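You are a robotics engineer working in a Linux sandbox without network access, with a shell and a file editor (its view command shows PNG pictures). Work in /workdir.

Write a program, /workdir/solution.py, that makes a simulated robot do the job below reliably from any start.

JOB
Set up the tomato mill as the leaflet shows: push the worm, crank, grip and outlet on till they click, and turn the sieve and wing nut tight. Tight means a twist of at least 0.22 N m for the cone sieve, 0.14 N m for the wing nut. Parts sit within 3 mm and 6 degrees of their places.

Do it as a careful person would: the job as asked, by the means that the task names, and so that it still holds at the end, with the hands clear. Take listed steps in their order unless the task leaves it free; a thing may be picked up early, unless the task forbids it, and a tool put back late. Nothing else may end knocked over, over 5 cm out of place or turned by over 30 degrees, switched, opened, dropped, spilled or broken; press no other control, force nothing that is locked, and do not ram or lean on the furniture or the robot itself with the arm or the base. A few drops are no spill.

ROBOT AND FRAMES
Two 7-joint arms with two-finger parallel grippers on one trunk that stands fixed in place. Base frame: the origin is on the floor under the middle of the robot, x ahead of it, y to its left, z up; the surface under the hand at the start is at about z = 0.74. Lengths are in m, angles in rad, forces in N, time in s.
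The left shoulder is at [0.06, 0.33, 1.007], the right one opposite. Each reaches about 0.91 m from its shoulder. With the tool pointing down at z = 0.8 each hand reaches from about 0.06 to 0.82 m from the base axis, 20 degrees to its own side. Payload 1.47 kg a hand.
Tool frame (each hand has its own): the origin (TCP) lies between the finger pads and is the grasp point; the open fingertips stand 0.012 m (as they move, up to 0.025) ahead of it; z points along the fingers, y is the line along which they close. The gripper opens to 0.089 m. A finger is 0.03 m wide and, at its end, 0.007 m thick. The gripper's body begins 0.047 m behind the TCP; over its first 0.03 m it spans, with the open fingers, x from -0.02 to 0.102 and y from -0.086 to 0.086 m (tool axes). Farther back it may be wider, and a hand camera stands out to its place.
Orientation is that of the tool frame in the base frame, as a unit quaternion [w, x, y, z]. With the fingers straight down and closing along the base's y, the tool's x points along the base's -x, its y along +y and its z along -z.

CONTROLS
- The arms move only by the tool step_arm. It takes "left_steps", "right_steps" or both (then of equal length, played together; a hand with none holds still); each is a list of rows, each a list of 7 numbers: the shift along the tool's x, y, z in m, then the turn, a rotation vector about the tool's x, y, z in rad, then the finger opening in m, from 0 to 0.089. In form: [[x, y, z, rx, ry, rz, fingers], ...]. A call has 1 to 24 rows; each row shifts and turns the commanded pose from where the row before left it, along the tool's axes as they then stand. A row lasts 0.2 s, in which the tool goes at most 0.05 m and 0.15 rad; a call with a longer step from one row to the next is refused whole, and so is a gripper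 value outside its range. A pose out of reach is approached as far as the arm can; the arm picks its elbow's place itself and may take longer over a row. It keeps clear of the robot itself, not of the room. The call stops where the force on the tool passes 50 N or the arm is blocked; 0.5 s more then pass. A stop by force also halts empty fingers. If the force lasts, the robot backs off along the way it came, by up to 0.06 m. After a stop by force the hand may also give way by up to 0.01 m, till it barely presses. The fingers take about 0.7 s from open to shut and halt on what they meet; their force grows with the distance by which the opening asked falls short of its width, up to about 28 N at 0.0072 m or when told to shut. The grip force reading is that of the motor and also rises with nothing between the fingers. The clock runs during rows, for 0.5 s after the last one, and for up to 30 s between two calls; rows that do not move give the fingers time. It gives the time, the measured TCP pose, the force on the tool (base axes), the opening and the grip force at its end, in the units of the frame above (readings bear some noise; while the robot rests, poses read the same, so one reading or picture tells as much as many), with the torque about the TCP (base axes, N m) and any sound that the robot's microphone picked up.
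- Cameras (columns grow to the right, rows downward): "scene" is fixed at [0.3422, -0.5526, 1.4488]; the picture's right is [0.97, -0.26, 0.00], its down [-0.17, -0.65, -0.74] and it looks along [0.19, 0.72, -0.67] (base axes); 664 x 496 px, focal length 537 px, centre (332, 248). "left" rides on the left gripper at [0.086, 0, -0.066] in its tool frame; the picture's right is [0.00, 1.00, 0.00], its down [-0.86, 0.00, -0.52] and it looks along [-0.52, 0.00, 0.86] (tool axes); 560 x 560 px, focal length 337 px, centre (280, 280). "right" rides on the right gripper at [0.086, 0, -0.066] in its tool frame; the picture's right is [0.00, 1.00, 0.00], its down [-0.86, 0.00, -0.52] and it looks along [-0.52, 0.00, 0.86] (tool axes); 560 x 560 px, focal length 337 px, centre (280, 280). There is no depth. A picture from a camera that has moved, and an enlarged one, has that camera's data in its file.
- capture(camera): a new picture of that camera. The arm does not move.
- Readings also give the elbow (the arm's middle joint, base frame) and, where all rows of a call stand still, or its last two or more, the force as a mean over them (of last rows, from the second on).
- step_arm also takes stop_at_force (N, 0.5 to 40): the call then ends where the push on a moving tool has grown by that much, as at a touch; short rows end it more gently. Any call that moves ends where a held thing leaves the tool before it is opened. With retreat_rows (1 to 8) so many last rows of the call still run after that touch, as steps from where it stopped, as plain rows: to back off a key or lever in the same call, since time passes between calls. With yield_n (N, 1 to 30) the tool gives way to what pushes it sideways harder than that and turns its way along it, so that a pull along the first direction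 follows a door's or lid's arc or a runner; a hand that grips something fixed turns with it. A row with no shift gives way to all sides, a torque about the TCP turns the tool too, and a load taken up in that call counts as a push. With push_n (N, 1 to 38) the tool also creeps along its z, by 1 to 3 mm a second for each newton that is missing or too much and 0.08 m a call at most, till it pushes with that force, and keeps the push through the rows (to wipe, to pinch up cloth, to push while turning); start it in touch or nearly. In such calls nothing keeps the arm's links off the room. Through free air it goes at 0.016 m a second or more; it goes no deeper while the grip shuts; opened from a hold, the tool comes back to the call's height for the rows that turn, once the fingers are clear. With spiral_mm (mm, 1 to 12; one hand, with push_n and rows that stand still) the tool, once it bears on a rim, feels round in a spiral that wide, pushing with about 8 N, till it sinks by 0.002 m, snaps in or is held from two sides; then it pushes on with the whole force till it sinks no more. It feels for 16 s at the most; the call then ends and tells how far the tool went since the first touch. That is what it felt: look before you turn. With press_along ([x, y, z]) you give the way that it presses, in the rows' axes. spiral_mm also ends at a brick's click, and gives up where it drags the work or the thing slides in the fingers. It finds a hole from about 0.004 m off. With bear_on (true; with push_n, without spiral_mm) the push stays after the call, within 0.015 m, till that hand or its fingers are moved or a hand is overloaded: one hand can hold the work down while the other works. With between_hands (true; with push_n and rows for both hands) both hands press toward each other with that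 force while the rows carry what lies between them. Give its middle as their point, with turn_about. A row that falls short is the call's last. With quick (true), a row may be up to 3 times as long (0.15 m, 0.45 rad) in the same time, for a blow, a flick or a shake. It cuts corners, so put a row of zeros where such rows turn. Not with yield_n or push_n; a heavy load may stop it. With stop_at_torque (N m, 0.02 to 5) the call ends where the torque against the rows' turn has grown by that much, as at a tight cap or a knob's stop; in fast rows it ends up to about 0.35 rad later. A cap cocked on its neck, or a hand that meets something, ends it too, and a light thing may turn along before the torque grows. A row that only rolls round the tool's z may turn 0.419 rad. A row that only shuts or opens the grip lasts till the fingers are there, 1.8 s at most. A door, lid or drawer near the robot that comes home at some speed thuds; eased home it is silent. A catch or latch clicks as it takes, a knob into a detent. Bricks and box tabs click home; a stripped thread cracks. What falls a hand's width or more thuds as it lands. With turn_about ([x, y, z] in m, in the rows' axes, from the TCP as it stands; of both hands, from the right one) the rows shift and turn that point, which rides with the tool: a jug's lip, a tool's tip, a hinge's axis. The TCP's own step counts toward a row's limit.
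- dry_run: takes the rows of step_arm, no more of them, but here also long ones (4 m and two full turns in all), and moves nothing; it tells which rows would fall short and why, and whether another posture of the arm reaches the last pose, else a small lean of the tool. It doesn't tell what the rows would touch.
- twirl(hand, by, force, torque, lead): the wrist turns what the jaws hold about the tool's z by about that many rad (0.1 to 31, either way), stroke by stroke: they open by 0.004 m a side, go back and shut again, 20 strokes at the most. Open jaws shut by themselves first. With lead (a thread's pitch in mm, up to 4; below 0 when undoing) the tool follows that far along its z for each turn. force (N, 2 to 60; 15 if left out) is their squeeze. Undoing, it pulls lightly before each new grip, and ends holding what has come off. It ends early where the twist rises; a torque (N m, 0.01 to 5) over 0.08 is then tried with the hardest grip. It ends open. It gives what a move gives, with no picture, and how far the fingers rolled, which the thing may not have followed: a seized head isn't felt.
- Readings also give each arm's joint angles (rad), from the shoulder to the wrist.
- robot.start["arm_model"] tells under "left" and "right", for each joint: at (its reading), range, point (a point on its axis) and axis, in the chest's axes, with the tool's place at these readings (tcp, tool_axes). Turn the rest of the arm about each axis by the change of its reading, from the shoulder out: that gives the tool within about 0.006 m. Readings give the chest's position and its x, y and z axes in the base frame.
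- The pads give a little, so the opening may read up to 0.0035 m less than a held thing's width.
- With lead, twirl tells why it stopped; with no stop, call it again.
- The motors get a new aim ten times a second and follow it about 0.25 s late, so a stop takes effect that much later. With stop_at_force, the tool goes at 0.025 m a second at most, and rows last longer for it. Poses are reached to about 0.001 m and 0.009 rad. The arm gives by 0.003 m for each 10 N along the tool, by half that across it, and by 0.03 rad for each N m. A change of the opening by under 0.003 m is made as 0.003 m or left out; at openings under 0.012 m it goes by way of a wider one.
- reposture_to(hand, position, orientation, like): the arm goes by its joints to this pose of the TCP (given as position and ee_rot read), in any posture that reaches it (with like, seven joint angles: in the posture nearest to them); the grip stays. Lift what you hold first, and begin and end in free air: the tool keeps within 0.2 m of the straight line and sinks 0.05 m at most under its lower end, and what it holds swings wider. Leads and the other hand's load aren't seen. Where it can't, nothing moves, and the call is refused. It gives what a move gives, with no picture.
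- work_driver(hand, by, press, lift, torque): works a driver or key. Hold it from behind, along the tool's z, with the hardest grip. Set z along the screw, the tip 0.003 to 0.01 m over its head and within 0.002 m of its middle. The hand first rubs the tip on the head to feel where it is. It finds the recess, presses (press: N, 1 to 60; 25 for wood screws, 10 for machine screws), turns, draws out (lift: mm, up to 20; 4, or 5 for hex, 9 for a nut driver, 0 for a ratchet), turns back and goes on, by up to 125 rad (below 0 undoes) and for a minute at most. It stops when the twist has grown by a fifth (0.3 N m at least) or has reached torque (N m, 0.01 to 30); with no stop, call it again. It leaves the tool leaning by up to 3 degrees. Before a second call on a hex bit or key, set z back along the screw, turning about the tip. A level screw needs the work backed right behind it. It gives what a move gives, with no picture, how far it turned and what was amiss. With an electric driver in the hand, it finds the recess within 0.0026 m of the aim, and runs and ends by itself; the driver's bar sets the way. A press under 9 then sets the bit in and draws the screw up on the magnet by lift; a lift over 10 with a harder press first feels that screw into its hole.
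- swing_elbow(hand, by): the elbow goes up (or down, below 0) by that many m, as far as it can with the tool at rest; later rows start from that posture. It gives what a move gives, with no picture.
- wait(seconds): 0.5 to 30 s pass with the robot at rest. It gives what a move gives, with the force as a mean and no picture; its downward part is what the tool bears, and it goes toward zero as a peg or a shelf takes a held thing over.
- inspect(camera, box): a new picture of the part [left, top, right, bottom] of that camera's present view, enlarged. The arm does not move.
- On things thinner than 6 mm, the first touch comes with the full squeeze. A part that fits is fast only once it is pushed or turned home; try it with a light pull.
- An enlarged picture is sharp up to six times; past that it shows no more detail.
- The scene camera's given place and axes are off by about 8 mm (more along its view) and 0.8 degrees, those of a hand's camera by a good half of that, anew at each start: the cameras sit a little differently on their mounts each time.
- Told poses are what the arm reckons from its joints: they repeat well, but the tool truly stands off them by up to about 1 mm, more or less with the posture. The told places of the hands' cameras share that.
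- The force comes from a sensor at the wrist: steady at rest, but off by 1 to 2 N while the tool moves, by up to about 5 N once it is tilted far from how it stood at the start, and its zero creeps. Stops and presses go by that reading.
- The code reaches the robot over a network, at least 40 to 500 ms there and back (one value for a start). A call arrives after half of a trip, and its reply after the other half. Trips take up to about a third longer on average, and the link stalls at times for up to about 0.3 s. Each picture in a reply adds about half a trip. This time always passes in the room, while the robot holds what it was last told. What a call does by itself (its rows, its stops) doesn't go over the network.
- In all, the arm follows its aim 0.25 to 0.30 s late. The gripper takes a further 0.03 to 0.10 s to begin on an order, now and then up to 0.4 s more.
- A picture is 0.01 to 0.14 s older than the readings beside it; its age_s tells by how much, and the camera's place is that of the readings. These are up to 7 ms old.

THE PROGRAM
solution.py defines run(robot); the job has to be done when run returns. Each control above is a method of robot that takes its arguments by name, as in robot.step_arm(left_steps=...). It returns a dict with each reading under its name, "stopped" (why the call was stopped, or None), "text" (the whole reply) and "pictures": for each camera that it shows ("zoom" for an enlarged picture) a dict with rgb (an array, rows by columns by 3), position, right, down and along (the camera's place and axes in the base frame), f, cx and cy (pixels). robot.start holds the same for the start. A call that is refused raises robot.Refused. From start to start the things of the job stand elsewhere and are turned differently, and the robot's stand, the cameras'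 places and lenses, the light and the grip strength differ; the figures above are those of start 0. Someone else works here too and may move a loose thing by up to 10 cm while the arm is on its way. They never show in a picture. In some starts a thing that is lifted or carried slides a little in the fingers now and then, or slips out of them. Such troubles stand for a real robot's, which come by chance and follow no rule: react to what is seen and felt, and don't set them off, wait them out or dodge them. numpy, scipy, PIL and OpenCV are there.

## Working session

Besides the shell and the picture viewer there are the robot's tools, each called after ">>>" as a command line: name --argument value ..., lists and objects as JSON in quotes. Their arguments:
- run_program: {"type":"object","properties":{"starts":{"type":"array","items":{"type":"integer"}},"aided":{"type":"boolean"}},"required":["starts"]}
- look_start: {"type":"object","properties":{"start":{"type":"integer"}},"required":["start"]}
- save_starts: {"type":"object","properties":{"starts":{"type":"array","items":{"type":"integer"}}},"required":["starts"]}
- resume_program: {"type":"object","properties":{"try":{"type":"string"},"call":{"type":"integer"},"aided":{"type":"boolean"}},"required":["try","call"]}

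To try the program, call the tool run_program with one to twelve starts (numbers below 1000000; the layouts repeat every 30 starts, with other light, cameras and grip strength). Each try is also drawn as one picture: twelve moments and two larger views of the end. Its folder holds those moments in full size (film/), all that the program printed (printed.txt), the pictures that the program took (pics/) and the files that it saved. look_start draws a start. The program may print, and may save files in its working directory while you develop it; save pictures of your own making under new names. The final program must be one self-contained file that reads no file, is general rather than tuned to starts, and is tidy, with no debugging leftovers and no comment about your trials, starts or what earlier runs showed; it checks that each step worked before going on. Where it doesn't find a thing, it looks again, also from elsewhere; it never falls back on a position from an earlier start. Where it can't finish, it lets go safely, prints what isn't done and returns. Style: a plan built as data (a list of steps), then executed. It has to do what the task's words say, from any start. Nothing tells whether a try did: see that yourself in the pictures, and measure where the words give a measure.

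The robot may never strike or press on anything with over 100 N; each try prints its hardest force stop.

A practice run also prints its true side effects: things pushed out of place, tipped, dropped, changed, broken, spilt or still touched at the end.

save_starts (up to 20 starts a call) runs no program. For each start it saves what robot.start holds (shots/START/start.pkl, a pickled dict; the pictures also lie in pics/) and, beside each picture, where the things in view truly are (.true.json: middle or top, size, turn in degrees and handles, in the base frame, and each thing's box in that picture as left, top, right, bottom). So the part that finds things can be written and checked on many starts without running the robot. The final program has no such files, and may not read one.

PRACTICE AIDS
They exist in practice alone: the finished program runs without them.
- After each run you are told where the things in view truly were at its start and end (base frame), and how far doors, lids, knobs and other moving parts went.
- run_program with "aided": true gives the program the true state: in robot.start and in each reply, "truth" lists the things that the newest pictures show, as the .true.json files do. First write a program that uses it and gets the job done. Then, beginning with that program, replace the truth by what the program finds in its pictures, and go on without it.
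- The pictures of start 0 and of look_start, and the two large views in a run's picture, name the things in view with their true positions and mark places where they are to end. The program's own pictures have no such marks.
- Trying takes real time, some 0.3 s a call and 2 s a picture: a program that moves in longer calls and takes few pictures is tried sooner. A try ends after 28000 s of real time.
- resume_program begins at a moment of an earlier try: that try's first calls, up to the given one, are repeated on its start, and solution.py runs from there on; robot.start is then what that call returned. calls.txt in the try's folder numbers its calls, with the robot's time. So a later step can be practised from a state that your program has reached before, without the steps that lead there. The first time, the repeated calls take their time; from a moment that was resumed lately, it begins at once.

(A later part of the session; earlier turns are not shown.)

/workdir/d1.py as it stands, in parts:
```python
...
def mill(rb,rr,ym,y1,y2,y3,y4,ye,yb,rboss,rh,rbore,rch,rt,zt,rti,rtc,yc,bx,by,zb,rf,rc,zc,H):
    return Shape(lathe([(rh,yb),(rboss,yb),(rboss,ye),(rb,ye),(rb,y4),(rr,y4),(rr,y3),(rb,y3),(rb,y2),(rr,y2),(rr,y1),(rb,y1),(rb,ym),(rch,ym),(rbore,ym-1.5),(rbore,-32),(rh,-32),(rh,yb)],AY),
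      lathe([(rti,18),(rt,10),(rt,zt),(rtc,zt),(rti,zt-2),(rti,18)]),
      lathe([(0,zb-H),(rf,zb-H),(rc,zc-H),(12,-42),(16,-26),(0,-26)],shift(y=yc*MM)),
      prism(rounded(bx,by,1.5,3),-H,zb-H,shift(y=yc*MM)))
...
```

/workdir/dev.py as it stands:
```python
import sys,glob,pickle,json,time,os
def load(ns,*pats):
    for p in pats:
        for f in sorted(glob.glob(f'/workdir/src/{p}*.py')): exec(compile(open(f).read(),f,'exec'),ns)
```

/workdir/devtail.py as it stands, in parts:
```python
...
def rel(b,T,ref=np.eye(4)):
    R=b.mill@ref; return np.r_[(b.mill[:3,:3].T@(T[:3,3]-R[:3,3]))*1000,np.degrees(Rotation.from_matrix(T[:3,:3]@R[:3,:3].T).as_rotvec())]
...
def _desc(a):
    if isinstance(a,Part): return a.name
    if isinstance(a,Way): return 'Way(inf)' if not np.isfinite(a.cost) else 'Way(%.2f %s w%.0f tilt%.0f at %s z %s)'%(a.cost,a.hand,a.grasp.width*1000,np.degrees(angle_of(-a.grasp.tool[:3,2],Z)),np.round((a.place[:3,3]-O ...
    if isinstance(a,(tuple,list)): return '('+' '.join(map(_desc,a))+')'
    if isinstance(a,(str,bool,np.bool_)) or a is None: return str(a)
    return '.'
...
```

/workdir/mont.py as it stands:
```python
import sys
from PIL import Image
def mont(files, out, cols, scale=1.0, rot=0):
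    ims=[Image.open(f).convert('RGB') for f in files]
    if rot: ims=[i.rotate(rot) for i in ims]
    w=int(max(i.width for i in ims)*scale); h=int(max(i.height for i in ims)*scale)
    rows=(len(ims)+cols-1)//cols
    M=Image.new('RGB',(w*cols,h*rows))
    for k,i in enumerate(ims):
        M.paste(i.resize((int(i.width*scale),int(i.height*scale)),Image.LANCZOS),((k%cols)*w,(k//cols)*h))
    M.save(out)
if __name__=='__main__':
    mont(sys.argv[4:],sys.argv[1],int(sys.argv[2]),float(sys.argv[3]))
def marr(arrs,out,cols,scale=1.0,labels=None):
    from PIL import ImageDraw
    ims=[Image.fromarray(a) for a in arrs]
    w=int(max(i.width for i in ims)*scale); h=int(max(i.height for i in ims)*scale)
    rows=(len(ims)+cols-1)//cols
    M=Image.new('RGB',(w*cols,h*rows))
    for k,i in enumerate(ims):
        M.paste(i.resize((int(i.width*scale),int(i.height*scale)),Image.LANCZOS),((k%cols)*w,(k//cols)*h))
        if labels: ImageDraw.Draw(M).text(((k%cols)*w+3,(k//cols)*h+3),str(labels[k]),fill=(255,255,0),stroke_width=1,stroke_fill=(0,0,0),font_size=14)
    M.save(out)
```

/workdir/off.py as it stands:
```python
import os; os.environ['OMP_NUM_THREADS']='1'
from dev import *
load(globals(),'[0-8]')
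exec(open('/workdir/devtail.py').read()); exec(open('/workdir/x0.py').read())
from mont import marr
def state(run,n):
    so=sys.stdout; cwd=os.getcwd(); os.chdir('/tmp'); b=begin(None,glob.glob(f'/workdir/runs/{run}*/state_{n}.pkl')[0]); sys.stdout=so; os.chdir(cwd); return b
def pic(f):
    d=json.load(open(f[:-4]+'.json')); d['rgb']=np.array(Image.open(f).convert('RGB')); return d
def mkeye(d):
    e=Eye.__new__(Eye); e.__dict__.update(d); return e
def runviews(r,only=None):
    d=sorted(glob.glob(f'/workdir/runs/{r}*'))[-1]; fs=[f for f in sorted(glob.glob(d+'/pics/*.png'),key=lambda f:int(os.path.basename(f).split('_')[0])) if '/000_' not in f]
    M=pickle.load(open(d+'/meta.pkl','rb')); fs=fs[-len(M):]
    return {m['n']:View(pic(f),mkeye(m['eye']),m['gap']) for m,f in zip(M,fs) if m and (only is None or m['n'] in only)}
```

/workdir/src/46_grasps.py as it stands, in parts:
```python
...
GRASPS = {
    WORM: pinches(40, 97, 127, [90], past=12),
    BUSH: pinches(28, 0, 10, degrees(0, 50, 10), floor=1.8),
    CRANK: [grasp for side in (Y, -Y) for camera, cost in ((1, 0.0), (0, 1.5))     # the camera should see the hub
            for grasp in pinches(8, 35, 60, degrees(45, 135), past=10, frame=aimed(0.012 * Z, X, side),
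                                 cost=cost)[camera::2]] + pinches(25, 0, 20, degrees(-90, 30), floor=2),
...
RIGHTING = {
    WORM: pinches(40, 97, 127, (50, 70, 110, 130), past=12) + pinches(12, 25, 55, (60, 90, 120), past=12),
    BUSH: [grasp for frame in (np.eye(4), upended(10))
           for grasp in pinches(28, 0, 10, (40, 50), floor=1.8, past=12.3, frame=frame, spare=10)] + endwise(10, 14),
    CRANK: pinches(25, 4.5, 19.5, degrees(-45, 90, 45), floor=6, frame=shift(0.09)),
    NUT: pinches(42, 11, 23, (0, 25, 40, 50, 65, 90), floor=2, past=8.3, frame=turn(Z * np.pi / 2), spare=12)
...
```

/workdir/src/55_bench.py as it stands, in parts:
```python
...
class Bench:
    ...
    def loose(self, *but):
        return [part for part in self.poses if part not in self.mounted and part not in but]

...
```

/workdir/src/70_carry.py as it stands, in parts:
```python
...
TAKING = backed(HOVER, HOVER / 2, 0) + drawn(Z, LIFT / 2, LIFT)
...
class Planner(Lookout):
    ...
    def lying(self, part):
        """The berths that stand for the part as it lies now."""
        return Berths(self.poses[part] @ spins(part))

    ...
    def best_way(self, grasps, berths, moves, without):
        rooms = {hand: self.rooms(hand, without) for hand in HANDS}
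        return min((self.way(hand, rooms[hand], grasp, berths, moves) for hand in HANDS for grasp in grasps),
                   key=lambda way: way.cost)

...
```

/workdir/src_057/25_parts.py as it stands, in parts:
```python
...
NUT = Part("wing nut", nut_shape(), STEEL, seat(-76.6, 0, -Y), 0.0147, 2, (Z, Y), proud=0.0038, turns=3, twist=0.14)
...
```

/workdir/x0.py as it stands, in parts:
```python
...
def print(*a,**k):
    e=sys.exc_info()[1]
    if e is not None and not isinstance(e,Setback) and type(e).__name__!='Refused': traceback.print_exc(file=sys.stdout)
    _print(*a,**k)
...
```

```bash
cd /workdir && cat devtail.py | head -120; grep -v "^\[ *[0-9]*\] \(step_arm\|reposture\)" runs/060_start28/log.txt | cut -c1-200 | head -90
```

```text
# ======== development harness
import sys,pickle,time,traceback,types
from PIL import Image
NC=[0]; T00=time.time()
def P(*a): print(f'[{NC[0]:3d}]',*a)
_call=Rig.call
def _logged(self,control,**kw):
    t=time.time()
    try: r=_call(self,control,**kw)
    except Setback as e: P('REFUSED',e); raise
    NC[0]+=1
    if VERB and control not in('capture','inspect'):
        h=kw.get('hand') or next((h for h in HANDS if h+'_steps' in kw),None) or getattr(self,'_h','left'); self._h=h
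        o={k:v for k,v in kw.items() if k not in('hand','position','orientation','like','left_steps','right_steps')}
        extra=''
        if 'like' in kw: extra='dq %.2f'%np.abs(self.joints(h)-kw['like']).max()+f' like={np.array(kw["like"])} q={self.joints(h)}'
        snd=[l for l in r['text'].split('\n') if not l.startswith(('t:','left_','right_','chest','truth'))]
        print(f'    {NC[0]} t={r["t"]} {control} {h[0]} {o or ""} p={(self.tool(h)[:3,3]-ORG)*1000} F={self.force(h)} M={self.torque(h)} g={self.gap(h)*1000:.1f}/{r[h+"_gripper_force"]} {extra} {"STOP" if r["stopped"] else ""} {" | ".join(snd)[:700]}')
    return r
Rig.call=_logged
_pic=Rig.picture; META=[]
def _pic2(self,hand,*a,**k):
    v=_pic(self,hand,*a,**k)
    if v is not None:
        META.append(dict(n=NC[0],hand=hand,eye=dict(v.eye.__dict__),gap=v.gap,told=v.told,f=v.f,centre=v.centre)); pickle.dump(META,open('meta.pkl','wb')); self.last=v
    return v
Rig.picture=_pic2
VERB=True; ORG=np.zeros(3)
def draw(v,shape,T,im=None,things=(),n=400):
    im=v.rgb.copy() if im is None else im
    s=Sight(v,shape,lambda x:inverse(v.camera)@T,v.cover(things),n); _,px,n,c=s.trace(0); su=s.support(0)
    for p,k in zip(px,su): cv2.circle(im,tuple(np.round(p*16).astype(int).tolist()),10,(0,255,0) if k>0.4 else (0,80,255),-1,cv2.LINE_AA,4)
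    return im
def saveim(im,name): Image.fromarray(im).save(f'{NC[0]:03d}_{name}.jpg',quality=88)
BYNAME={p.name:p for p in PARTS}
def snapshot(b,tag):
    shapes={id(v):k for k,v in globals().items() if isinstance(v,Shape)}
    r=b.rig
    pickle.dump(dict(n=NC[0],start=START[0],eyes={h:e.__dict__ for h,e in r.eyes.items()},asked=r.asked,trim=r.trim,readings={k:v for k,v in r.readings.items() if k!='pictures'},mill=b.mill,fixtures=[(shapes[id(s)],T) for s,T in b.fixtures],poses={p.name:T for p,T in b.poses.items()},held={h:(v[0].name,)+tuple(v[1:]) for h,v in b.held.items()},mounted=[p.name for p in getattr(b,'mounted',[])],homes=b.homes,taken={p.name:T for p,T in b.taken_from.items()},clicked=r.clicked),open(f'state_{NC[0]}.pkl','wb')); P('SNAPSHOT',tag,f'real {time.time()-T00:.0f}s cpu {time.process_time():.0f}s')
START=[None]
def begin(robot,state=None,cls=None):
    sys.stdout=open('log.txt','w',buffering=1); np.set_printoptions(precision=2,suppress=True,linewidth=220)
    cls=cls or globals().get('Fitter',Lookout)
    if state is None:
        START[0]={k:v for k,v in robot.start.items()}; return cls(Rig(robot))
    S=pickle.load(open(state,'rb')); START[0]=S['start']; NC[0]=S['n']
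    rig=Rig(types.SimpleNamespace(start=S['start'])); rig.robot=robot; [rig.eyes[h].__dict__.update(S['eyes'][h]) for h in HANDS]; rig.asked,rig.trim=S['asked'],S['trim']; rig.readings=S['readings']
    b=cls(rig); b.mill=S['mill']; b.fixtures=[(globals()[k],T) for k,T in S['fixtures']]; b.poses={BYNAME[k]:T for k,T in S['poses'].items()}; b.held={h:(BYNAME[v[0]],)+v[1:] for h,v in S['held'].items()}; b.mounted=[BYNAME[k] for k in S['mounted']]
    ORG[:]=b.mill[:3,3]; b.floor=TABLE; b.homes=S.get('homes',{}); b.taken_from={BYNAME[k]:T for k,T in S.get('taken',{}).items()}; rig.clicked=S.get('clicked',False)
    return b
def rel(b,T,ref=np.eye(4)):
    R=b.mill@ref; return np.r_[(b.mill[:3,:3].T@(T[:3,3]-R[:3,3]))*1000,np.degrees(Rotation.from_matrix(T[:3,:3]@R[:3,:3].T).as_rotvec())]
_cl=Lookout.close_look
def _cl2(self,hand,part,guess):
    s,T=_cl(self,hand,part,guess); r=self.rig
    P('close_look',hand,part.name,round(float(s),2),(apply(T,part.shape.middle))*1000,'moved',np.array(apart(T,guess))*(1000,57.3))
    if 'zoom' in r.readings['pictures']: saveim(draw(View(r.readings['pictures']['zoom'],r.eyes[hand],r.gap(hand)),part.shape,T,things=self.things(part)),'look_'+part.name.replace(' ',''))
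    return s,T
Lookout.close_look=_cl2
def truth(b,name):
    for t in (b.rig.readings.get('truth') or {}).get('things',[]) if isinstance(b.rig.readings.get('truth'),dict) else b.rig.readings.get('truth') or []:
        if t['name'].endswith(name): P('TRUTH',t['name'],(np.array(t['centre'])-ORG)*1000,'yaw',t['yaw'],'tilt',t['tilt'],{k:v for k,v in t.items() if k not in('name','centre','size','yaw','tilt','foot_top_z','box')})
def shot(b,hand,name,point=None,radius=None):
    v=b.rig.picture(hand,point,radius)
    if v is not None: saveim(v.rgb,name)
    return v
def scene(b,name,p=(0,0,0),r=0.12):
    c=START[0]['pictures']['scene']; d=apply(b.mill,p)-c['position']; z=d@c['along']; u,v=c['cx']+c['f']*(d@c['right'])/z,c['cy']+c['f']*(d@c['down'])/z; h=r*c['f']/z
    saveim(b.rig.call('inspect',camera='scene',box=[int(u-h),int(v-h*.75),int(u+h),int(v+h*.75)])['pictures']['zoom']['rgb'],name); META.append(None)
_ll=Carrier.look_at_load
def _ll2(self,hand,*a,**k):
    part,T0=self.held[hand]; s=_ll(self,hand,*a,**k); v=self.rig.last
    if hand in self.held:
        T=self.held[hand][1]; P('load',part.name,s,'change in tool',untwist(T@inverse(T0))*np.repeat((1000,57.3),3),'middle',(apply(v.tool@T,part.shape.middle)-ORG)*1000)
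        saveim(draw(v,part.shape,v.tool@T),'load_'+part.name.replace(' ','')); truth(self,part.name)
    return s
Carrier.look_at_load=_ll2

def _desc(a):
    if isinstance(a,Part): return a.name
    if isinstance(a,Way): return 'Way(inf)' if not np.isfinite(a.cost) else 'Way(%.2f %s w%.0f tilt%.0f at %s z %s)'%(a.cost,a.hand,a.grasp.width*1000,np.degrees(angle_of(-a.grasp.tool[:3,2],Z)),np.round((a.place[:3,3]-ORG)*1000),a.tools[0][:3,2])
    if isinstance(a,(tuple,list)): return '('+' '.join(map(_desc,a))+')'
    if isinstance(a,(str,bool,np.bool_)) or a is None: return str(a)
    return '.'
def _trace(cls,name,enter=True):
    f=getattr(cls,name)
    def g(self,*a,**k):
        t=time.process_time()
        if enter: P('>',name,_desc(a)[:80])
        out=f(self,*a,**k)
        if not enter or out is not None: P('<',name,_desc(a)[:60],_desc(out),'cpu %.1f'%(time.process_time()-t))
        return out
    setattr(cls,name,g)
for _n in 'set_aside pick put_down line_up slide put_on lead_on true_up click tighten check search'.split(): _trace(Fitter,_n)
for _n in 'handling turning_way glance boxed_in'.split(): _trace(Fitter,_n,False)
_som=Fitter.see_on_mill
def _som2(self,part,**k):
    try: _som(self,part,**k)
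    finally:
        v=self.rig.last; T=self.poses.get(part,self.seat_of(part)); s=Sight(v,part.shape,lambda x:inverse(v.camera)@T,v.cover(self.things(part)),300).support(0); off=inverse(self.seat_of(part))@T
        P('on mill',part.name,'%.2f'%(s.sum()/(len(s)+10)),len(s),off[:3,3]*1000,'tilt %.1f roll %.1f'%(np.degrees(angle_of(off[:3,2],Z)),np.degrees(roll_of(off))),'middle',(apply(T,part.shape.middle)-ORG)*1000); truth(self,part.name)
        saveim(draw(v,part.shape,T,things=self.things(part)),'on_'+part.name.replace(' ',''))
Fitter.see_on_mill=_som2
_tw=Rig.twisting
def _tw2(self,h,T):
    t=_tw(self,h,T); P('twist %.3f'%t); return t
Rig.twisting=_tw2
[  0] ===== find the mill and its parts
    3 t=8.4 reposture_to r  p=[569.48 149.1  976.22] F=[0.1 1.8 0.8] M=[-0.22  0.03 -0.05] g=88.8/0.1 dq 0.04 like=[-0.29  0.85  1.2   1.82  0.55  0.19 -1.84] q=[-0.3   0.85  1.2   1.82  0.51  0.19 -1
    4 t=9.7 wait r {'seconds': 0.5} p=[569.58 149.2  976.32] F=[0.  2.1 1. ] M=[-0.26  0.03 -0.07] g=88.8/0.0   
    7 t=12.3 reposture_to r  p=[486.72 234.14 967.95] F=[-0.8  1.   0.7] M=[-0.17 -0.08 -0.07] g=88.8/0.1 dq 0.00 like=[ 0.33  0.62  0.63  1.53  0.26  0.65 -1.94] q=[ 0.33  0.62  0.63  1.53  0.26  0.6
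    8 t=14.1 reposture_to r  p=[ 523.69  226.51 1006.29] F=[0.  1.2 0.3] M=[-0.18  0.02 -0.05] g=88.8/0.0 dq 0.01 like=[ 0.89  0.61 -0.04  1.22  0.08  0.92 -2.16] q=[ 0.9   0.6  -0.05  1.23  0.09  0.9
    9 t=15.3 wait r {'seconds': 0.5} p=[ 523.19  227.41 1006.69] F=[0.  0.9 0.4] M=[-0.15  0.03 -0.05] g=88.8/0.0   
    12 t=18.5 reposture_to r  p=[ 370.79  -44.38 1153.81] F=[-0.9  0.2  1. ] M=[-0.09 -0.12 -0.08] g=88.8/0.0 dq 0.02 like=[ 1.4  -0.48 -0.76  2.    0.31  1.27 -2.61] q=[ 1.38 -0.48 -0.75  2.    0.32 
    13 t=19.8 wait r {'seconds': 0.5} p=[ 371.59  -43.98 1153.61] F=[-0.7  0.5  0.9] M=[-0.13 -0.1  -0.06] g=88.8/0.0   
    14 t=22.1 reposture_to l  p=[ 554.01  307.1  1013.73] F=[-0.8  0.1 -0.2] M=[-0.02 -0.12 -0.02] g=88.8/0.0 dq 0.01 like=[-0.91 -0.24  0.89  2.15  0.27  0.87  1.41] q=[-0.9  -0.23  0.88  2.15  0.26 
    15 t=23.4 wait l {'seconds': 0.5} p=[ 553.91  307.5  1013.73] F=[-0.6  0.3 -0.2] M=[-0.04 -0.09 -0.03] g=88.8/0.1   
    18 t=26.6 reposture_to l  p=[ 526.94  283.99 1007.74] F=[-0.4 -0.2 -0.2] M=[ 0.03 -0.06  0.  ] g=88.8/0.0 dq 0.01 like=[-1.   -0.38  0.97  2.2   0.48  0.97  2.61] q=[-1.   -0.38  0.97  2.2   0.47 
    19 t=27.9 wait l {'seconds': 0.5} p=[ 526.94  283.89 1007.74] F=[-0.2 -0.1 -0.2] M=[ 0.02 -0.03 -0.01] g=88.8/0.1   
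    22 t=30.9 reposture_to l  p=[ 506.61  493.75 1049.87] F=[-0.3  1.2 -0.8] M=[-0.13 -0.09 -0.04] g=88.8/0.0 dq 0.01 like=[-0.45 -0.1   0.32  2.   -0.53  1.22  1.62] q=[-0.44 -0.1   0.31  2.   -0.54 
    23 t=32.2 wait l {'seconds': 0.5} p=[ 506.31  493.45 1049.67] F=[-0.5  1.  -0.6] M=[-0.12 -0.1  -0.05] g=88.8/0.0   
    25 t=35.4 reposture_to r  p=[ 511.82  144.89 1054.65] F=[-0.1  0.4  0.3] M=[-0.07  0.   -0.01] g=88.8/0.1 dq 0.04 like=[ 0.87  0.36 -0.22  1.48  0.59  1.03 -1.14] q=[ 0.84  0.35 -0.18  1.48  0.57 
    26 t=36.6 wait r {'seconds': 0.5} p=[ 511.32  144.89 1054.95] F=[-0.3  0.8  0.6] M=[-0.14 -0.03 -0.04] g=88.8/0.0   
[ 28] close_look left hopper 0.73 [406.97 634.43 777.45] moved [0.39 0.  ]
[ 29] close_look right outlet 0.83 [499.47 302.67 758.63] moved [0.45 0.  ]
[ 30] close_look left cup 0.73 [667.69 464.71 762.97] moved [0.77 0.  ]
[ 31] close_look left pusher 0.0 [666.06 371.89 796.45] moved [0. 0.]
[ 32] close_look right pusher 0.84 [666.25 372.07 796.35] moved [0.28 0.  ]
[ 33] close_look right grip 0.9 [414.19 133.58 768.41] moved [0.19 0.  ]
[ 34] close_look right bush 0.89 [626.11  59.36 744.72] moved [0.51 0.  ]
[ 35] close_look left sieve 0.78 [541.96 389.55 794.48] moved [0.46 0.  ]
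[ 36] close_look left dish 0.9 [624.85 633.97 757.34] moved [0.49 0.02]
[ 37] close_look right worm 0.69 [371.53 416.69 764.69] moved [1.29 0.9 ]
[ 38] close_look right crank 0.69 [455.43 208.03 752.49] moved [0.61 0.14]
[ 39] close_look right wing nut 0.66 [677.44 219.83 752.17] moved [0.22 0.46]
[ 39] SNAPSHOT survey done real 196s cpu 41s
[ 39] ===== push the worm in till it clicks
[ 39] > put_on (worm)
[ 39] < boxed_in (worm) () cpu 8.6
[ 39] < handling (worm . . ()) (Way(0.20 left w40 tilt90 at [-242.   32. -106.] z [-0.23  0.03 -0.97]) Way(0.31 left w40 tilt90 at [  0. -35.   0.] z [-0.26 -0.   -0.97])) cpu 0.3
[ 39] > pick (worm Way(0.20 left w40 tilt90 at [-242.   32. -106.] z [-0.23  0.03 -0.97]))
    40 t=87.0 reposture_to r  p=[-227.38 -312.41  284.06] F=[-0.2  1.1  0.8] M=[-0.19 -0.04 -0.01] g=88.8/0.0 dq 0.02 like=[ 1.4  -0.48 -0.76  2.    0.31  1.27 -2.61] q=[ 1.38 -0.48 -0.75  2.01  0.32 
    41 t=88.3 wait r {'seconds': 0.5} p=[-227.38 -312.51  284.26] F=[-0.4  0.7  0.8] M=[-0.13 -0.07 -0.04] g=88.8/0.0   
    42 t=89.7 step_arm l  p=[-93.6  224.92 179.16] F=[-0.5  1.2 -0.1] M=[-0.17 -0.11 -0.05] g=56.0/0.1   left joints allow a turn about the tool's z of: [4.712, -1.396]
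    43 t=91.6 reposture_to l  p=[-212.15  141.43  -34.46] F=[0.  0.1 0.2] M=[-0.04 -0.02  0.01] g=56.0/0.0 dq 0.01 like=[ 0.3  -0.06 -0.49  2.49 -0.13  0.93  1.35] q=[ 0.3  -0.06 -0.49  2.49 -0.13  0.
    44 t=92.9 wait l {'seconds': 0.5} p=[-212.05  141.43  -34.46] F=[-0.3  0.6  0.1] M=[-0.1  -0.06  0.03] g=56.0/0.0   
[ 45] close_look left worm 0.7 [373.25 416.88 766.89] moved [2.97 0.84]
[ 46] < glance (left) False cpu 0.1
[ 48] close_look right worm 0.64 [372.15 418.01 764.51] moved [1.65 0.99]
[ 48] < glance (right) False cpu 1.1
    49 t=97.5 step_arm l  p=[-212.52  141.75  -44.85] F=[ 0.5  1.3 -0.4] M=[-0.19  0.07  0.05] g=56.0/0.0   left joints allow a turn about the tool's z of: [4.363, -1.571]
    50 t=100.2 step_arm l {'stop_at_force': 5} p=[-223.2   143.36  -91.63] F=[ 0.   0.6 -0.2] M=[-0.1   0.    0.03] g=56.0/0.1   left joints allow a turn about the tool's z of: [4.363, -1.745]
    51 t=101.9 step_arm l  p=[-223.2   143.06  -91.43] F=[-0.1  0.5 -0.1] M=[-0.07 -0.02  0.02] g=39.5/27.3   left joints allow a turn about the tool's z of: [4.363, -1.745]
    52 t=104.5 step_arm l {'stop_at_force': 8} p=[-222.93  143.33  -51.53] F=[ 0.1  0.5 -1.3] M=[-0.12  0.    0.03] g=39.5/27.7   left joints allow a turn about the tool's z of: [4.363, -1.571]
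[ 53] load worm 0.6977514286556717 change in tool [-0.16  0.01  0.37  0.03 -0.53 -0.21] middle [-225.34  147.53  -63.53]
[ 53] TRUTH white worm [-224.37  147.15  -63.89] yaw 120.0 tilt 90 {}
[ 53] > line_up (left .)
    54 t=107.3 reposture_to l  p=[-138.95  182.24   14.68] F=[-0.4  0.7 -1.3] M=[-0.16 -0.08  0.03] g=39.5/27.8 dq 0.01 like=[-0.2   0.13  0.04  2.11 -0.28  1.18  1.41] q=[-0.2   0.13  0.03  2.11 -0.2
    55 t=108.9 reposture_to l  p=[-45.61 209.93  33.93] F=[-0.3  0.8 -1.1] M=[-0.15 -0.08  0.05] g=39.5/27.7 dq 0.06 like=[-0.69  0.53  0.56  1.56 -0.33  1.47  1.53] q=[-0.65  0.52  0.5   1.55 -0.3   
    56 t=110.0 reposture_to l  p=[  2.75 180.86  11.26] F=[ 0.8  1.1 -1.6] M=[-0.17  0.03  0.05] g=39.5/27.9 dq 0.05 like=[-0.59  0.64  0.54  1.45 -0.35  1.41  1.58] q=[-0.55  0.63  0.49  1.45 -0.32  
    57 t=111.3 wait l {'seconds': 0.5} p=[  3.35 179.66  12.16] F=[-0.4  0.8 -1.2] M=[-0.16 -0.07  0.04] g=39.5/27.9   
[ 58] load worm 0.6516222944562863 change in tool [ 0.03 -0.07 -0.08  0.1  -0.16 -0.06] middle [ -0.3  184.21   0.76]
[ 58] TRUTH white worm [  0.63 183.15   0.11] yaw 0.0 tilt 90 {}
    59 t=113.2 step_arm l  p=[  2.56 174.34  11.19] F=[ 0.2  0.7 -1.3] M=[-0.15  0.01  0.03] g=39.5/27.7   left joints allow a turn about the tool's z of: [5.061, -1.571]
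[ 59] < line_up (left .) . cpu 0.8
[ 59] > slide (left . . . True False)
    60 t=118.8 step_arm l {'stop_at_force': 4} p=[  2.13 126.44  10.9 ] F=[-0.4  0.4 -1.1] M=[-0.09 -0.08  0.02] g=39.5/27.6   left joints allow a turn about the tool's z of: [5.061, -1.571]
    61 t=122.4 step_arm l {'stop_at_force': 4} p=[  2.07 103.94  11.21] F=[ 0.6  1.4 -0.6] M=[-0.15  0.01  0.04] g=39.5/28.0  STOP left joints allow a turn about the tool's z of: [5.061, -1.571] | sto
    62 t=124.8 step_arm l {'push_n': 5.80059984559632, 'press_along': [-0.9999300778879916, 0.007287342126405319, -0.009313107947860649], 'yield_n': 2} p=[ 2.49 92.44 11.51] F=[ 1.4  1.1 -0.2] M=[-0.1
    63 t=126.7 step_arm l {'stop_at_force': 4} p=[ 2.7  86.84 11.31] F=[ 0.9  0.3 -0.2] M=[-0.18 -0.06  0.09] g=39.5/28.1  STOP left joints allow a turn about the tool's z of: [5.236, -1.396] | stoppe
    64 t=129.1 step_arm l {'push_n': 5.80059984559632, 'press_along': [-0.9999300778879916, 0.007287342126405319, -0.009313107947860649], 'yield_n': 2} p=[ 2.52 74.94 11.51] F=[ 1.   1.  -0.7] M=[-0.1
[ 64] < slide (left . . . True False) True cpu 0.0
[ 64] > lead_on (worm)
    65 t=130.2 step_arm l  p=[ 2.52 75.04 11.51] F=[ 0.2  0.8 -0.1] M=[-0.13  0.03  0.04] g=51.5/0.1   left joints allow a turn about the tool's z of: [5.236, -1.396]
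    66 t=132.2 step_arm l  p=[18.42 74.07 69.38] F=[ 0.   0.3 -0.2] M=[-0.06  0.    0.02] g=51.5/0.0   left joints allow a turn about the tool's z of: [5.061, -1.396]
[ 67] on mill worm 0.60 107 [-3.25 -0.13 54.55] tilt 2.2 roll -0.9 middle [-0.14 79.41 -1.21]
[ 67] TRUTH white worm [ 0.63 79.15 -1.89] yaw 54.0 tilt 92 {}
    68 t=135.5 reposture_to l  p=[ 17.8  135.23  67.38] F=[0.  0.4 0. ] M=[-0.06  0.    0.02] g=51.5/0.0 dq 0.06 like=[-0.6   0.65  0.68  1.32 -0.35  1.55  1.65] q=[-0.56  0.64  0.62  1.31 -0.32  1.55
    69 t=136.8 wait l {'seconds': 0.5} p=[ 17.9  135.33  67.38] F=[-0.1  0.3  0.2] M=[-0.04 -0.03  0.02] g=51.5/0.0   
    70 t=139.1 step_arm l  p=[ 17.   135.93  67.28] F=[-0.1  0.3  0.2] M=[-0.04 -0.03  0.02] g=54.9/0.0   left joints allow a turn about the tool's z of: [5.061, -1.571]
    71 t=140.1 step_arm l  p=[ 14.7  136.32  54.68] F=[0.  0.5 0.1] M=[-0.07 -0.01  0.03] g=54.9/0.2   left joints allow a turn about the tool's z of: [5.061, -1.571]
    72 t=142.8 step_arm l {'stop_at_force': 5} p=[  3.12 133.25   8.38] F=[0.1 0.6 0.6] M=[-0.09 -0.03  0.03] g=54.9/0.1   left joints allow a turn about the tool's z of: [5.061, -1.571]
    73 t=144.7 step_arm l  p=[  2.32 133.15   8.68] F=[-0.4  0.8  0.8] M=[-0.11 -0.04  0.  ] g=38.1/27.6   left joints allow a turn about the tool's z of: [5.061, -1.571]
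[ 74] load worm 0.6674570694403226 change in tool [ 0.36 -0.18  0.17 -0.18  0.01 -0.26] middle [-0.66 79.13 -1.3 ]
[ 74] TRUTH white worm [-0.37 79.15 -1.89] yaw 61.0 tilt 92 {}
    75 t=146.6 step_arm l {'stop_at_force': 12} p=[  3.23 132.25  11.33] F=[-0.6  0.4 -0.1] M=[-0.17  0.02 -0.06] g=38.1/28.0   left joints allow a turn about the tool's z of: [5.061, -1.571]
[ 75] > slide (left . . .)
    76 t=150.8 step_arm l {'stop_at_force': 4} p=[  2.87 102.05  10.96] F=[-0.4  0.2 -0.7] M=[-0.01 -0.08  0.02] g=38.1/27.8  STOP left joints allow a turn about the tool's z of: [5.236, -1.396] | sto
    77 t=153.2 step_arm l {'push_n': 5.300148150051573, 'press_along': [-0.9999841605247998, 0.004224405740195539, -0.003719286981959777], 'yield_n': 2} p=[ 2.88 92.65 11.17] F=[0.  1.1 0.5] M=[-0.14 
    78 t=154.8 step_arm l {'stop_at_force': 4} p=[ 2.78 88.75 11.08] F=[0.2 0.7 0. ] M=[-0.18  0.01  0.06] g=38.1/27.8  STOP left joints allow a turn about the tool's z of: [5.236, -1.396] | stopped i
    79 t=157.2 step_arm l {'push_n': 5.300148150051573, 'press_along': [-0.9999897516818064, 0.002818869870800945, -0.0035426690518711953], 'yield_n': 2} p=[ 3.39 79.65 11.68] F=[-1.2  1.2  0.6] M=[-0
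[ 79] < slide (left . . .) True cpu 0.0
[ 79] > click (worm)
    80 t=159.4 step_arm l {'push_n': 8.300148150051573, 'press_along': [-0.999971175753786, 0.0038697703355177896, -0.006532422149630577], 'yield_n': 2} p=[ 3.4  79.55 11.68] F=[-0.5  8.2  0.4] M=[ 0.
    81 t=161.6 step_arm l {'push_n': 12.300148150051573, 'press_along': [-0.999971175753786, 0.0038697703355177896, -0.006532422149630577], 'yield_n': 2} p=[ 3.3  79.35 11.89] F=[ 0.1 12.1  0.9] M=[-0
    82 t=163.8 step_arm l {'push_n': 16.300148150051573, 'press_along': [-0.9999212029876708, 0.003169376548523354, -0.012146722520229383], 'yield_n': 2} p=[ 3.3  79.15 11.89] F=[-0.7 16.2  1. ] M=[ 0
    83 t=166.0 step_arm l {'push_n': 20.300148150051573, 'press_along': [-0.99984558530922, 0.00543975488993238, -0.01670971586836059], 'yield_n': 2} p=[ 3.1  78.46 12.59] F=[-0.5 20.   1.2] M=[-0.01 
```

```bash
cd /workdir && cat src/44_room.py src/27_hand.py; cat src/42_body.py | sed -n 1,110p
```

```text
# ---------------------------------------------------------------- keeping clear

# What stands round the bolted mill, as boxes in mm in its frame.
SURROUNDINGS = MM * np.array([
    [(-2000, 480, -900), (2000, 900, 2000)],    # side wall
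    [(390, -2000, -900), (900, 2000, 2000)],    # back wall
    [(-130, -350, -130), (100, -250, -105)],    # foot of the stave rack
    [(-121, -328, -130), (75, -260, -12)],      # its staves
    [(-260, -900, -130), (-160, -234, -95)],    # small parts of the grape press
    [(-125, -900, -130), (140, -410, -30)],     # its tray
    [(-30, -600, -130), (60, -500, 200)],       # its spindle
    [(115, -900, -130), (330, -290, 140)],      # its leaflet
])
WORKTOP = MM * np.array([(-305, -240), (200, 470)])
FAR = 0.04


def bounds(points):
    return np.float32([points.min(0), points.max(0)])


class Room:
    """What one arm must keep clear of: counter, surroundings, things as (shape, pose), and balls."""

    def __init__(self, mill, floor, things, balls=()):
        self.mill, self.floor, self.balls = mill, floor, balls
        self.boxes = np.float32(SURROUNDINGS + mill[:3, 3])
        self.things = [(shape, inverse(T), bounds(apply(T, shape.corners))) for shape, T in things]

    def clearance(self, centres, radii, counter=True):
        """The least clearance in each row of balls, up to FAR. Large balls stand for rougher shapes."""
        radii = np.broadcast_to(np.float32(radii + 0.2 * np.maximum(radii - 0.008, 0)), centres.shape[:-1]).ravel()
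        points = centres.reshape(-1, 3)
        columns = np.ascontiguousarray(points.T, np.float32)
        free = np.minimum(columns[2] - radii - (self.floor if counter else 0), FAR)

        def outside(box):
            return np.sqrt(sum(np.maximum(np.maximum(low - column, column - high), 0) ** 2
                               for column, low, high in zip(columns, *box))) - radii

        for box in self.boxes:
            free = np.minimum(free, outside(box))
        for shape, to_shape, box in self.things:
            near = np.flatnonzero(outside(box) < free)
            free[near] = np.minimum(free[near], shape.distance(apply(to_shape, points[near])) - radii[near])
        if len(self.balls):
            near = np.flatnonzero(outside(bounds(self.balls[:, :3])) - 0.08 < free)
            distance = (cdist(points[near], self.balls[:, :3]) - self.balls[:, 3]).min(1)
            free[near] = np.minimum(free[near], distance - radii[near] - 0.015)
        return free.reshape(centres.shape[:-1]).min(-1, initial=FAR)

    def apart_from_things(self, balls):
        return min((shape.distance(apply(to_shape, balls[:, :3])) - balls[:, 3]).min() for shape, to_shape, _ in self.things)

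    def around(self, poses, balls, counter=True):
        """The clearance of balls carried by each pose."""
        return self.clearance(spread_out(poses, balls[:, :3]), balls[:, 3], counter)


def follow(arm, room, ways, now):
    """For each way (a row of tool poses) the cost of the best posture in which to begin it, and that posture."""
    costs, best = np.full(len(ways), np.inf), np.zeros((len(ways), 7))
    if not len(ways):
        return costs, best
    first, way = arm.postures(ways[:, 0])
    habit = 0.03 * ((first - now) ** 2) @ (0.5, 1, 0.5, 1, 1, 1, 0.3) + 0.02 * first ** 2 @ (1, 3, 1, 0, 2, 0, 0)
    q, worst = first, np.zeros(len(first))
    for k in range(ways.shape[1]):
        q, reached = arm.solve(ways[way, k], q, 4)
        worst = np.maximum(worst, arm.strain(q) + 2 * crowding(arm.clearance(q, room), 0.035))
        alive = reached & np.isfinite(worst)
        first, way, habit, q, worst = (values[alive] for values in (first, way, habit, q, worst))
    order = np.argsort(-(habit + worst))
    costs[way[order]], best[way[order]] = (habit + worst)[order], first[order]
    return costs, best


def shortest(lengths):
    """The length and the nodes of the shortest path from node 0 to node 1."""
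    reached, before = dijkstra(lengths, indices=1, return_predecessors=True)
    path = [0]
    while before[path[-1]] >= 0:
        path.append(before[path[-1]])
    return reached[0], path


def route(arm, room, start, goal, balls, laden, rng):
    """Postures through which the joints can go straight from start to goal; None if there are none.

    The balls ride with the tool. A laden hand stays low and over the counter where it can.
    """
    ends = np.array([start, goal])
    end_tools = arm.tcp(ends)

    def clearance(q):
        return np.stack([arm.clearance(q, room) + 0.01, room.around(arm.tcp(q), balls)], 1)

    at_ends = np.minimum(clearance(ends) - 0.001, 0.7 * clearance(ends))

    def free(q):
        away = np.linalg.norm(q[:, None] - ends, axis=2)[..., None]
        return (clearance(q) > np.minimum(ample, (at_ends + ample * np.maximum(away - 0.1, 0)).min(1))).all(1)

    def toll(q):
        x, _, z = (arm.tcp(q)[:, :3, 3] - room.mill[:3, 3]).T
        risk = 20 * np.maximum(WORKTOP[0, 0] + 0.05 - x, 0) + 6 * np.maximum(z - 0.05, 0)
        return np.mean(risk if laden else 6 * np.maximum(0.05 - z, 0))

    def search(nodes, neighbours):
        """The best path found over the nodes. Only the legs of paths that promise most are tried."""
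        nodes = np.concatenate([ends, nodes])
        lengths = np.linalg.norm((nodes[:, None] - nodes) * (0.7, 1, 0.7, 1, 0.7, 0.7, 0.3), axis=2) + 0.3
        far = np.argsort(np.argsort(lengths)) > neighbours
        lengths[far & far.T] = np.inf
        proven = np.full_like(lengths, np.inf)
        for tried in range(2 * len(nodes) + 30):
            hope, path = shortest(lengths)
            cost, safe_path = shortest(proven)
            if cost <= hope * (1.001 + (tried / 50) ** 2):
                break
            a, b = next(leg for leg in zip(path, path[1:]) if not np.isfinite(proven[leg]))
            q = np.linspace(nodes[a], nodes[b], int(lengths[a, b] / 0.04))[1:-1]
            clear = free(q[::5]).all() and free(q).all()
            length = lengths[a, b] * (1 + toll(q)) if clear else np.inf
            lengths[a, b] = lengths[b, a] = proven[a, b] = proven[b, a] = length
        return nodes[safe_path[1:]] if np.isfinite(cost) else None

    exits = np.repeat(ends, 3, 0)
    outward = unit([way for tool in end_tools for way in (Z, -tool[:3, 2], Z - X)])
    for _ in range(5):
        tools = arm.tcp(exits[-6:])
        tools[:, :3, 3] += 0.055 * outward
        exits = np.concatenate([exits, arm.solve(tools, exits[-6:], 4)[0]])
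    for count, neighbours, ample in ((40, 100, 0.02), (150, 10, 0.015), (400, 10, 0.01), (800, 12, 0.005)):
        base = rng.choice([0, 1, 0.5, 0.3, 0.7], count, p=[0.3, 0.3, 0.2, 0.1, 0.1])[:, None] * (goal - start) + start
        size = rng.uniform(0.2, min(1 + count / 150, 2.5), (count, 1))
        tools = arm.tcp(base)
        tools[:, :3, 3] += size * (rng.normal((-0.03, 0, 0.1), 0.07, (count, 3)) - 0.05 * tools[:, :3, 2])
        nodes = arm.solve(tools, base, 6)[0] + size * rng.normal(0, 0.07 + count / 8000, (count, 7))
        nodes = np.concatenate([exits[6:], nodes])
        path = search(nodes[(arm.slack(nodes) > 0.15) & np.isfinite(arm.strain(nodes)) & free(nodes)], neighbours)
        if path is not None:
            shorter = search(path[:-1], len(path)) if len(path) > 2 else None
            return path if shorter is None else shorter
    return None


# ---------------------------------------------------------------- the gripper and its camera

CAMERA = aimed((0.0864, 0, -0.0667), (-0.517, 0, 0.856), Y)
OPEN = 0.089


def fingertip(gap):
    """How far the fingertips stand ahead of the TCP; they swing on 55 mm links."""
    return np.sqrt(0.055 ** 2 - (gap / 2 - 0.009) ** 2) - 0.03004


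@functools.lru_cache(maxsize=None)
def fingers(gap):
    """Pads, plates and ribs of both fingers in the tool's frame."""
    solids = []
    for side in (1, -1):
        tip = aimed((0, side * gap / 2, fingertip(gap)), side * Y, -side * X)
        solids += [prism(rounded(14.75, 19, 3) - (0, 20.75), 0.2, 2.2, tip),
                   prism(rounded(16, 20, 4) - (0, 20.55), 2.2, 7.1, tip),
                   prism(rounded(8.2, 22, 5.8) - (0, 31), 7.1, 14, tip)]
    return Shape(*solids)


@functools.lru_cache(maxsize=None)
def knuckles(gap):
    """The rest of the gripper that its camera sees, drawn generously."""
    y, z = gap / 2 / MM, fingertip(gap) / MM
    return Shape(prism(rounded(24, 86, 8), -100, -45),
                 *[prism(rounded(17, 14, 3) + (0, side * (y + 13)), -50, z - 38) for side in (1, -1)],
                 *[prism(rounded(12, 24, 3) + (0, side * (y + 20)), -50, z - 46) for side in (1, -1)])


# The left arm as strings of balls: link, then (x, y, z, radius) in mm from the shoulder with all joints
# at zero. The right arm is its mirror image.
ARM_BALLS = (
    (0, ((0, 0, -220, 56), (0, 0, 0, 56))),
    (1, ((0, -70, 0, 52), (0, -92, 85, 40), (0, -5, 185, 52))),
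    (2, ((0, 0, 205, 50), (52, 0, 293, 54))),
    (3, ((52, 40, 293, 48), (52, 88, 293, 48), (-25, 90, 370, 44), (-25, 0, 385, 46), (-25, 0, 470, 43))),
    (4, ((-25, 8, 490, 42), (-25, 88, 560, 30), (-25, 78, 635, 42))),
    (5, ((-25, 40, 635, 42), (-25, 0, 635, 44), (-101, 0, 632, 48), (-101, 0, 725, 39))),
)
WRIST = (0, 0, -0.26, 0.06)     # one ball round it, in the tool's frame
TRUNK = (-0.11, 0), 0.06        # the upright column that the robot keeps its arms out of, and its radius


def beads(knots):
    """Balls in m, strung closely through the given (x, y, z, radius) knots in mm."""
    knots = np.array(knots, float)
    runs = [np.linspace(a, b, int(np.linalg.norm((b - a)[:3]) / min(a[3], b[3])) + 1, endpoint=False)
            for a, b in zip(knots, knots[1:])]
    return np.concatenate(runs + [knots[-1:]]) * MM


@functools.lru_cache(maxsize=None)
def hand_balls(gap):
    """The gripper at an opening, with its camera, as balls in the tool's frame."""
    y, z = gap / 2 / MM, fingertip(gap) / MM
    knee = np.interp(gap, (0, 0.04, OPEN), (45, 62, 80)), np.interp(gap, (0, 0.04, OPEN), (-46, -52, -70))
    strings = [((33, 0, -115, 7), (81, 0, -83, 7)), ((86, 0, -82, 21),)]
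    for s in (1, -1):
        strings += [((x, s * (y + 3.5), z - 4, 4.2), (x, s * (y + 3.5), z - 38, 4.2)) for x in (-12, 12)]
        strings += [((-8, s * (y + 3.5), z - 4, 4), (8, s * (y + 3.5), z - 4, 4)),
                    ((0, s * (y + 7.5), z - 15, 7.5), (0, s * (y + 7.5), z - 40, 7.5)),
                    ((-7, s * (y + 12), z - 48, 10), (7, s * (y + 12), z - 48, 10)),
                    ((-12, s * (y + 11), z - 67, 9), (12, s * (y + 11), z - 67, 9)),
                    ((0, s * (y + 14), z - 52, 11), (0, s * knee[0], knee[1], 11), (0, s * 40, -90, 11)),
                    ((0, s * 32, -67, 24), (0, s * 24, -100, 32), (0, s * 16, -135, 36)),
                    ((0, s * 10, -67, 23),), ((0, s * 42, -160, 14),),
                    ((-40, s * 9, -89, 15), (-40, s * 9, -107, 15))]
    return np.concatenate([beads(knots) for knots in strings])


def spread_out(T, points):
    """The points carried by each of many poses."""
    return points @ np.swapaxes(T[..., :3, :3], -1, -2) + T[..., None, :3, 3]


def crowding(clearance, ample):
    """The cost of a clearance: none when it is ample, endless when nothing is left of it."""
    return np.where(clearance > 0, np.maximum(1 - clearance / ample, 0) ** 2, np.inf)


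class Arm(Chain):
    """An arm with its bulk, and a stock of postures over the counter from which to solve for others."""

    def __init__(self, hand, model, chest):
        super().__init__(model, chest)
        mirror = (1, 1 if hand == "left" else -1, 1)
        upright = self.links(np.zeros(7))[0]
        balls = [(link, apply(inverse(upright[link]), self.points[0] + ball[:3] * mirror), ball[3])
                 for link, knots in ARM_BALLS for ball in beads(knots)]
        self.outer = slice(sum(link == 0 for link, _, _ in balls) + 1, len(balls))
        balls += [(6, apply(self.tool, ball[:3]), ball[3]) for ball in hand_balls(OPEN) if ball[3] > 0.02]
        self.link, self.centres, self.radii = (np.array(column) for column in zip(*balls))
        self.pairs = np.nonzero(self.link[:, None] + 3 <= self.link)
        q = np.random.default_rng(0).uniform((-2.6, -1.7, -2.6, 0.3, -2.4, -0.6, 0), (2.6, 1.7, 2.6, 2.9, 2.4, 2.8, 0),
                                             (60000, 7))
        tool = self.tcp(q)
        x, y, z = tool[:, :3, 3].T
        useful = (x > 0.1) & (abs(y) < 0.8) & (z > TABLE - 0.05) & (z < TABLE + 0.5) & (tool[:, 2, 2] < 0.3)
        self.stock, self.stock_tools = q[useful], tool[useful]
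        self.index = cKDTree(self.key(self.stock_tools))

    @staticmethod
    def key(tool):
        return np.concatenate([tool[:, :3, 3] - 0.2 * tool[:, :3, 2], 0.25 * tool[:, :3, 2]], 1)

    def postures(self, goals, each=12):
        """Postures that reach the goals, and the number of the goal for each."""
        near = self.index.query(self.key(goals), each)[1].ravel()
        goal = np.repeat(np.arange(len(goals)), each)
        q, tool = self.stock[near], self.stock_tools[near]
        roll = np.arctan2(*[(tool[:, :3, k] * goals[goal, :3, 0]).sum(1) for k in (1, 0)])
        q[:, 6] = roll * np.sign(self.axes[6] @ self.tool[:3, 2])
        q, reached = self.solve(goals[goal], q, 8)
        backwards = np.cos(q[:, 0]) + np.cos(q[:, 2]) < 0
        q[backwards, :3] = q[backwards, :3] * (1, -1, 1) + (np.pi, 0, np.pi)
        q[:, ::2] = (q[:, ::2] + np.pi) % (2 * np.pi) - np.pi
        good = reached & (self.slack(q) > 0.1)
        return q[good], goal[good]

    def bulk(self, q):
        """The centres of the arm's balls in each posture."""
        T = self.links(q)[:, self.link]
        return (T[..., :3, :3] @ self.centres[:, :, None])[..., 0] + T[..., :3, 3]

    def clearance(self, q, room):
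        """How far each posture's links are from the room and from each other."""
        centres = self.bulk(q)
        first, second = self.pairs
        own = np.linalg.norm(centres[:, first] - centres[:, second], axis=2) - self.radii[first] - self.radii[second]
        trunk = np.linalg.norm(centres[..., :2] - TRUNK[0], axis=2) - self.radii - TRUNK[1]
        return np.minimum(np.c_[own, trunk].min(1), room.clearance(centres[:, self.outer], self.radii[self.outer]) - 0.005)

    def strain(self, q):
        """The cost of postures near a joint's end or near a stretched or folded arm."""
        J = self.jacobian(q)[1]
        agility = np.sqrt(np.maximum(np.linalg.eigvalsh(J @ J.transpose(0, 2, 1))[:, 0], 0))
        return crowding(self.slack(q) - 0.1, 0.35) + 2 * crowding(agility - 0.03, 0.06)
```

```bash
cd /workdir && grep -E "SNAP|boxed_in|set_aside|handling|=====" runs/060_start28/log.txt | cut -c1-190 | head -40; cat > t35.py <<'E'
from off import *; from off import _desc
import io,contextlib
L=open('runs/060_start28/log.txt').read(); ns=[int(n) for n in re.findall(r'\[ *(\d+)\] SNAPSHOT [a-z ]* done',L)]
for n in ns:
    b=state('060_start28',n)
    print(n,b.mill[:3,3],[p.name for p in b.mounted],_desc(b.best_way(GRASPS[NUT],b.lying(NUT),TAKING,b.loose())),_desc(b.best_way(RIGHTING[NUT],b.lying(NUT),TAKING,b.loose())), rel(b,b.poses[NUT]))
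E
python t35.py
```

```text
[  0] ===== find the mill and its parts
[ 39] SNAPSHOT survey done real 196s cpu 41s
[ 39] ===== push the worm in till it clicks
[ 39] < boxed_in (worm) () cpu 8.6
[ 39] < handling (worm . . ()) (Way(0.20 left w40 tilt90 at [-242.   32. -106.] z [-0.23  0.03 -0.97]) Way(0.31 left w40 tilt90 at [  0. -35.   0.] z [-0.26 -0.   -0.97])) cpu 0.3
[ 87] SNAPSHOT worm done real 298s cpu 55s
[ 87] ===== slide the bush on the shaft
[ 87] < boxed_in (bush) () cpu 0.2
[ 87] < handling (bush . . ()) (Way(2.46 right w28 tilt40 at [  27. -209. -130.] z [ 0.56 -0.32 -0.77]) Way(0.22 right w28 tilt40 at [  0. -46.   0.] z [-0.    0.77 -0.64])) cpu 0.5
[ 87] < handling (bush . . (hopper outlet cup pusher grip sieve dish crank wi (Way(2.46 right w28 tilt40 at [  27. -209. -130.] z [ 0.56 -0.32 -0.77]) Way(0.22 right w28 tilt40 at [  0. -46.
[116] SNAPSHOT bush done real 349s cpu 58s
[116] ===== push the crank on till it clicks
[116] < boxed_in (crank) () cpu 2.1
[116] < handling (crank . . ()) (Way(0.74 left w8 tilt90 at [-186.  -31. -117.] z [-0.  0. -1.]) Way(0.66 left w8 tilt90 at [  0. -57.   0.] z [ 0. -0. -1.])) cpu 2.4
[164] SNAPSHOT crank done real 455s cpu 67s
[164] ===== turn the wing nut tight
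[164] < boxed_in (wing nut) () cpu 0.0
[164] < handling (wing nut . . ()) (Way(inf) Way(inf)) cpu 0.4
[164] < handling (wing nut . . (hopper outlet cup pusher grip sieve dish)) (Way(inf) Way(inf)) cpu 0.3
[164] > set_aside (wing nut . .)
[164] < handling (wing nut . . ()) (Way(0.73 right w20 tilt40 at [-210.  -20. -130.] z [ 0.56  0.32 -0.77]) Way(1.39 right w20 tilt40 at [  0. -80.   0.] z [ 0.45  0.77 -0.45])) cpu 1.0
[164] < handling (wing nut . . ()) (Way(inf) Way(inf)) cpu 0.4
[164] < handling (wing nut . . (hopper outlet cup pusher grip sieve dish)) (Way(inf) Way(inf)) cpu 0.4
[164] < handling (wing nut . .) (Way(inf) Way(inf)) cpu 6.8
[164] < handling (wing nut . .) (Way(inf) Way(inf)) cpu 0.1
[164] < set_aside (wing nut . .) False cpu 8.7
[164] SNAPSHOT setback real 477s cpu 77s
[164] < boxed_in (wing nut) () cpu 0.0
[164] < handling (wing nut . . ()) (Way(inf) Way(inf)) cpu 0.4
[164] < handling (wing nut . . (hopper outlet cup pusher grip sieve dish)) (Way(inf) Way(inf)) cpu 0.3
[164] > set_aside (wing nut . .)
[164] < handling (wing nut . . ()) (Way(0.73 right w20 tilt40 at [-210.  -20. -130.] z [ 0.56  0.32 -0.77]) Way(1.39 right w20 tilt40 at [  0. -80.   0.] z [ 0.45  0.77 -0.45])) cpu 1.0
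[164] < handling (wing nut . . ()) (Way(inf) Way(inf)) cpu 0.4
[164] < handling (wing nut . . (hopper outlet cup pusher grip sieve dish)) (Way(inf) Way(inf)) cpu 0.4
[164] < handling (wing nut . .) (Way(inf) Way(inf)) cpu 6.7
[164] < handling (wing nut . .) (Way(inf) Way(inf)) cpu 0.1
[164] < set_aside (wing nut . .) False cpu 8.5
[164] SNAPSHOT setback real 496s cpu 86s
[164] < boxed_in (wing nut) () cpu 0.0
[164] < handling (wing nut . . ()) (Way(inf) Way(inf)) cpu 0.4
39 [0.6  0.27 0.87] [] Way(inf) Way(0.42 left w42 tilt40 at [  78.  -49. -130.] z [ 0.31  0.56 -0.77]) [  78.    -49.14 -130.07   -0.      0.    150.79]
87 [0.6  0.27 0.87] ['worm'] Way(inf) Way(2.09 left w42 tilt25 at [  78.  -49. -130.] z [-0.21 -0.37 -0.91]) [  78.    -49.14 -130.07   -0.      0.    150.79]
116 [0.6  0.27 0.87] ['worm', 'bush'] Way(inf) Way(2.14 left w42 tilt25 at [  78.  -49. -130.] z [-0.21 -0.37 -0.91]) [  78.    -49.14 -130.07   -0.      0.    150.79]
164 [0.6  0.27 0.87] ['worm', 'bush', 'crank'] Way(inf) Way(2.06 left w42 tilt25 at [  78.  -49. -130.] z [-0.21 -0.37 -0.91]) [  78.    -49.14 -130.07   -0.      0.    150.79]
```

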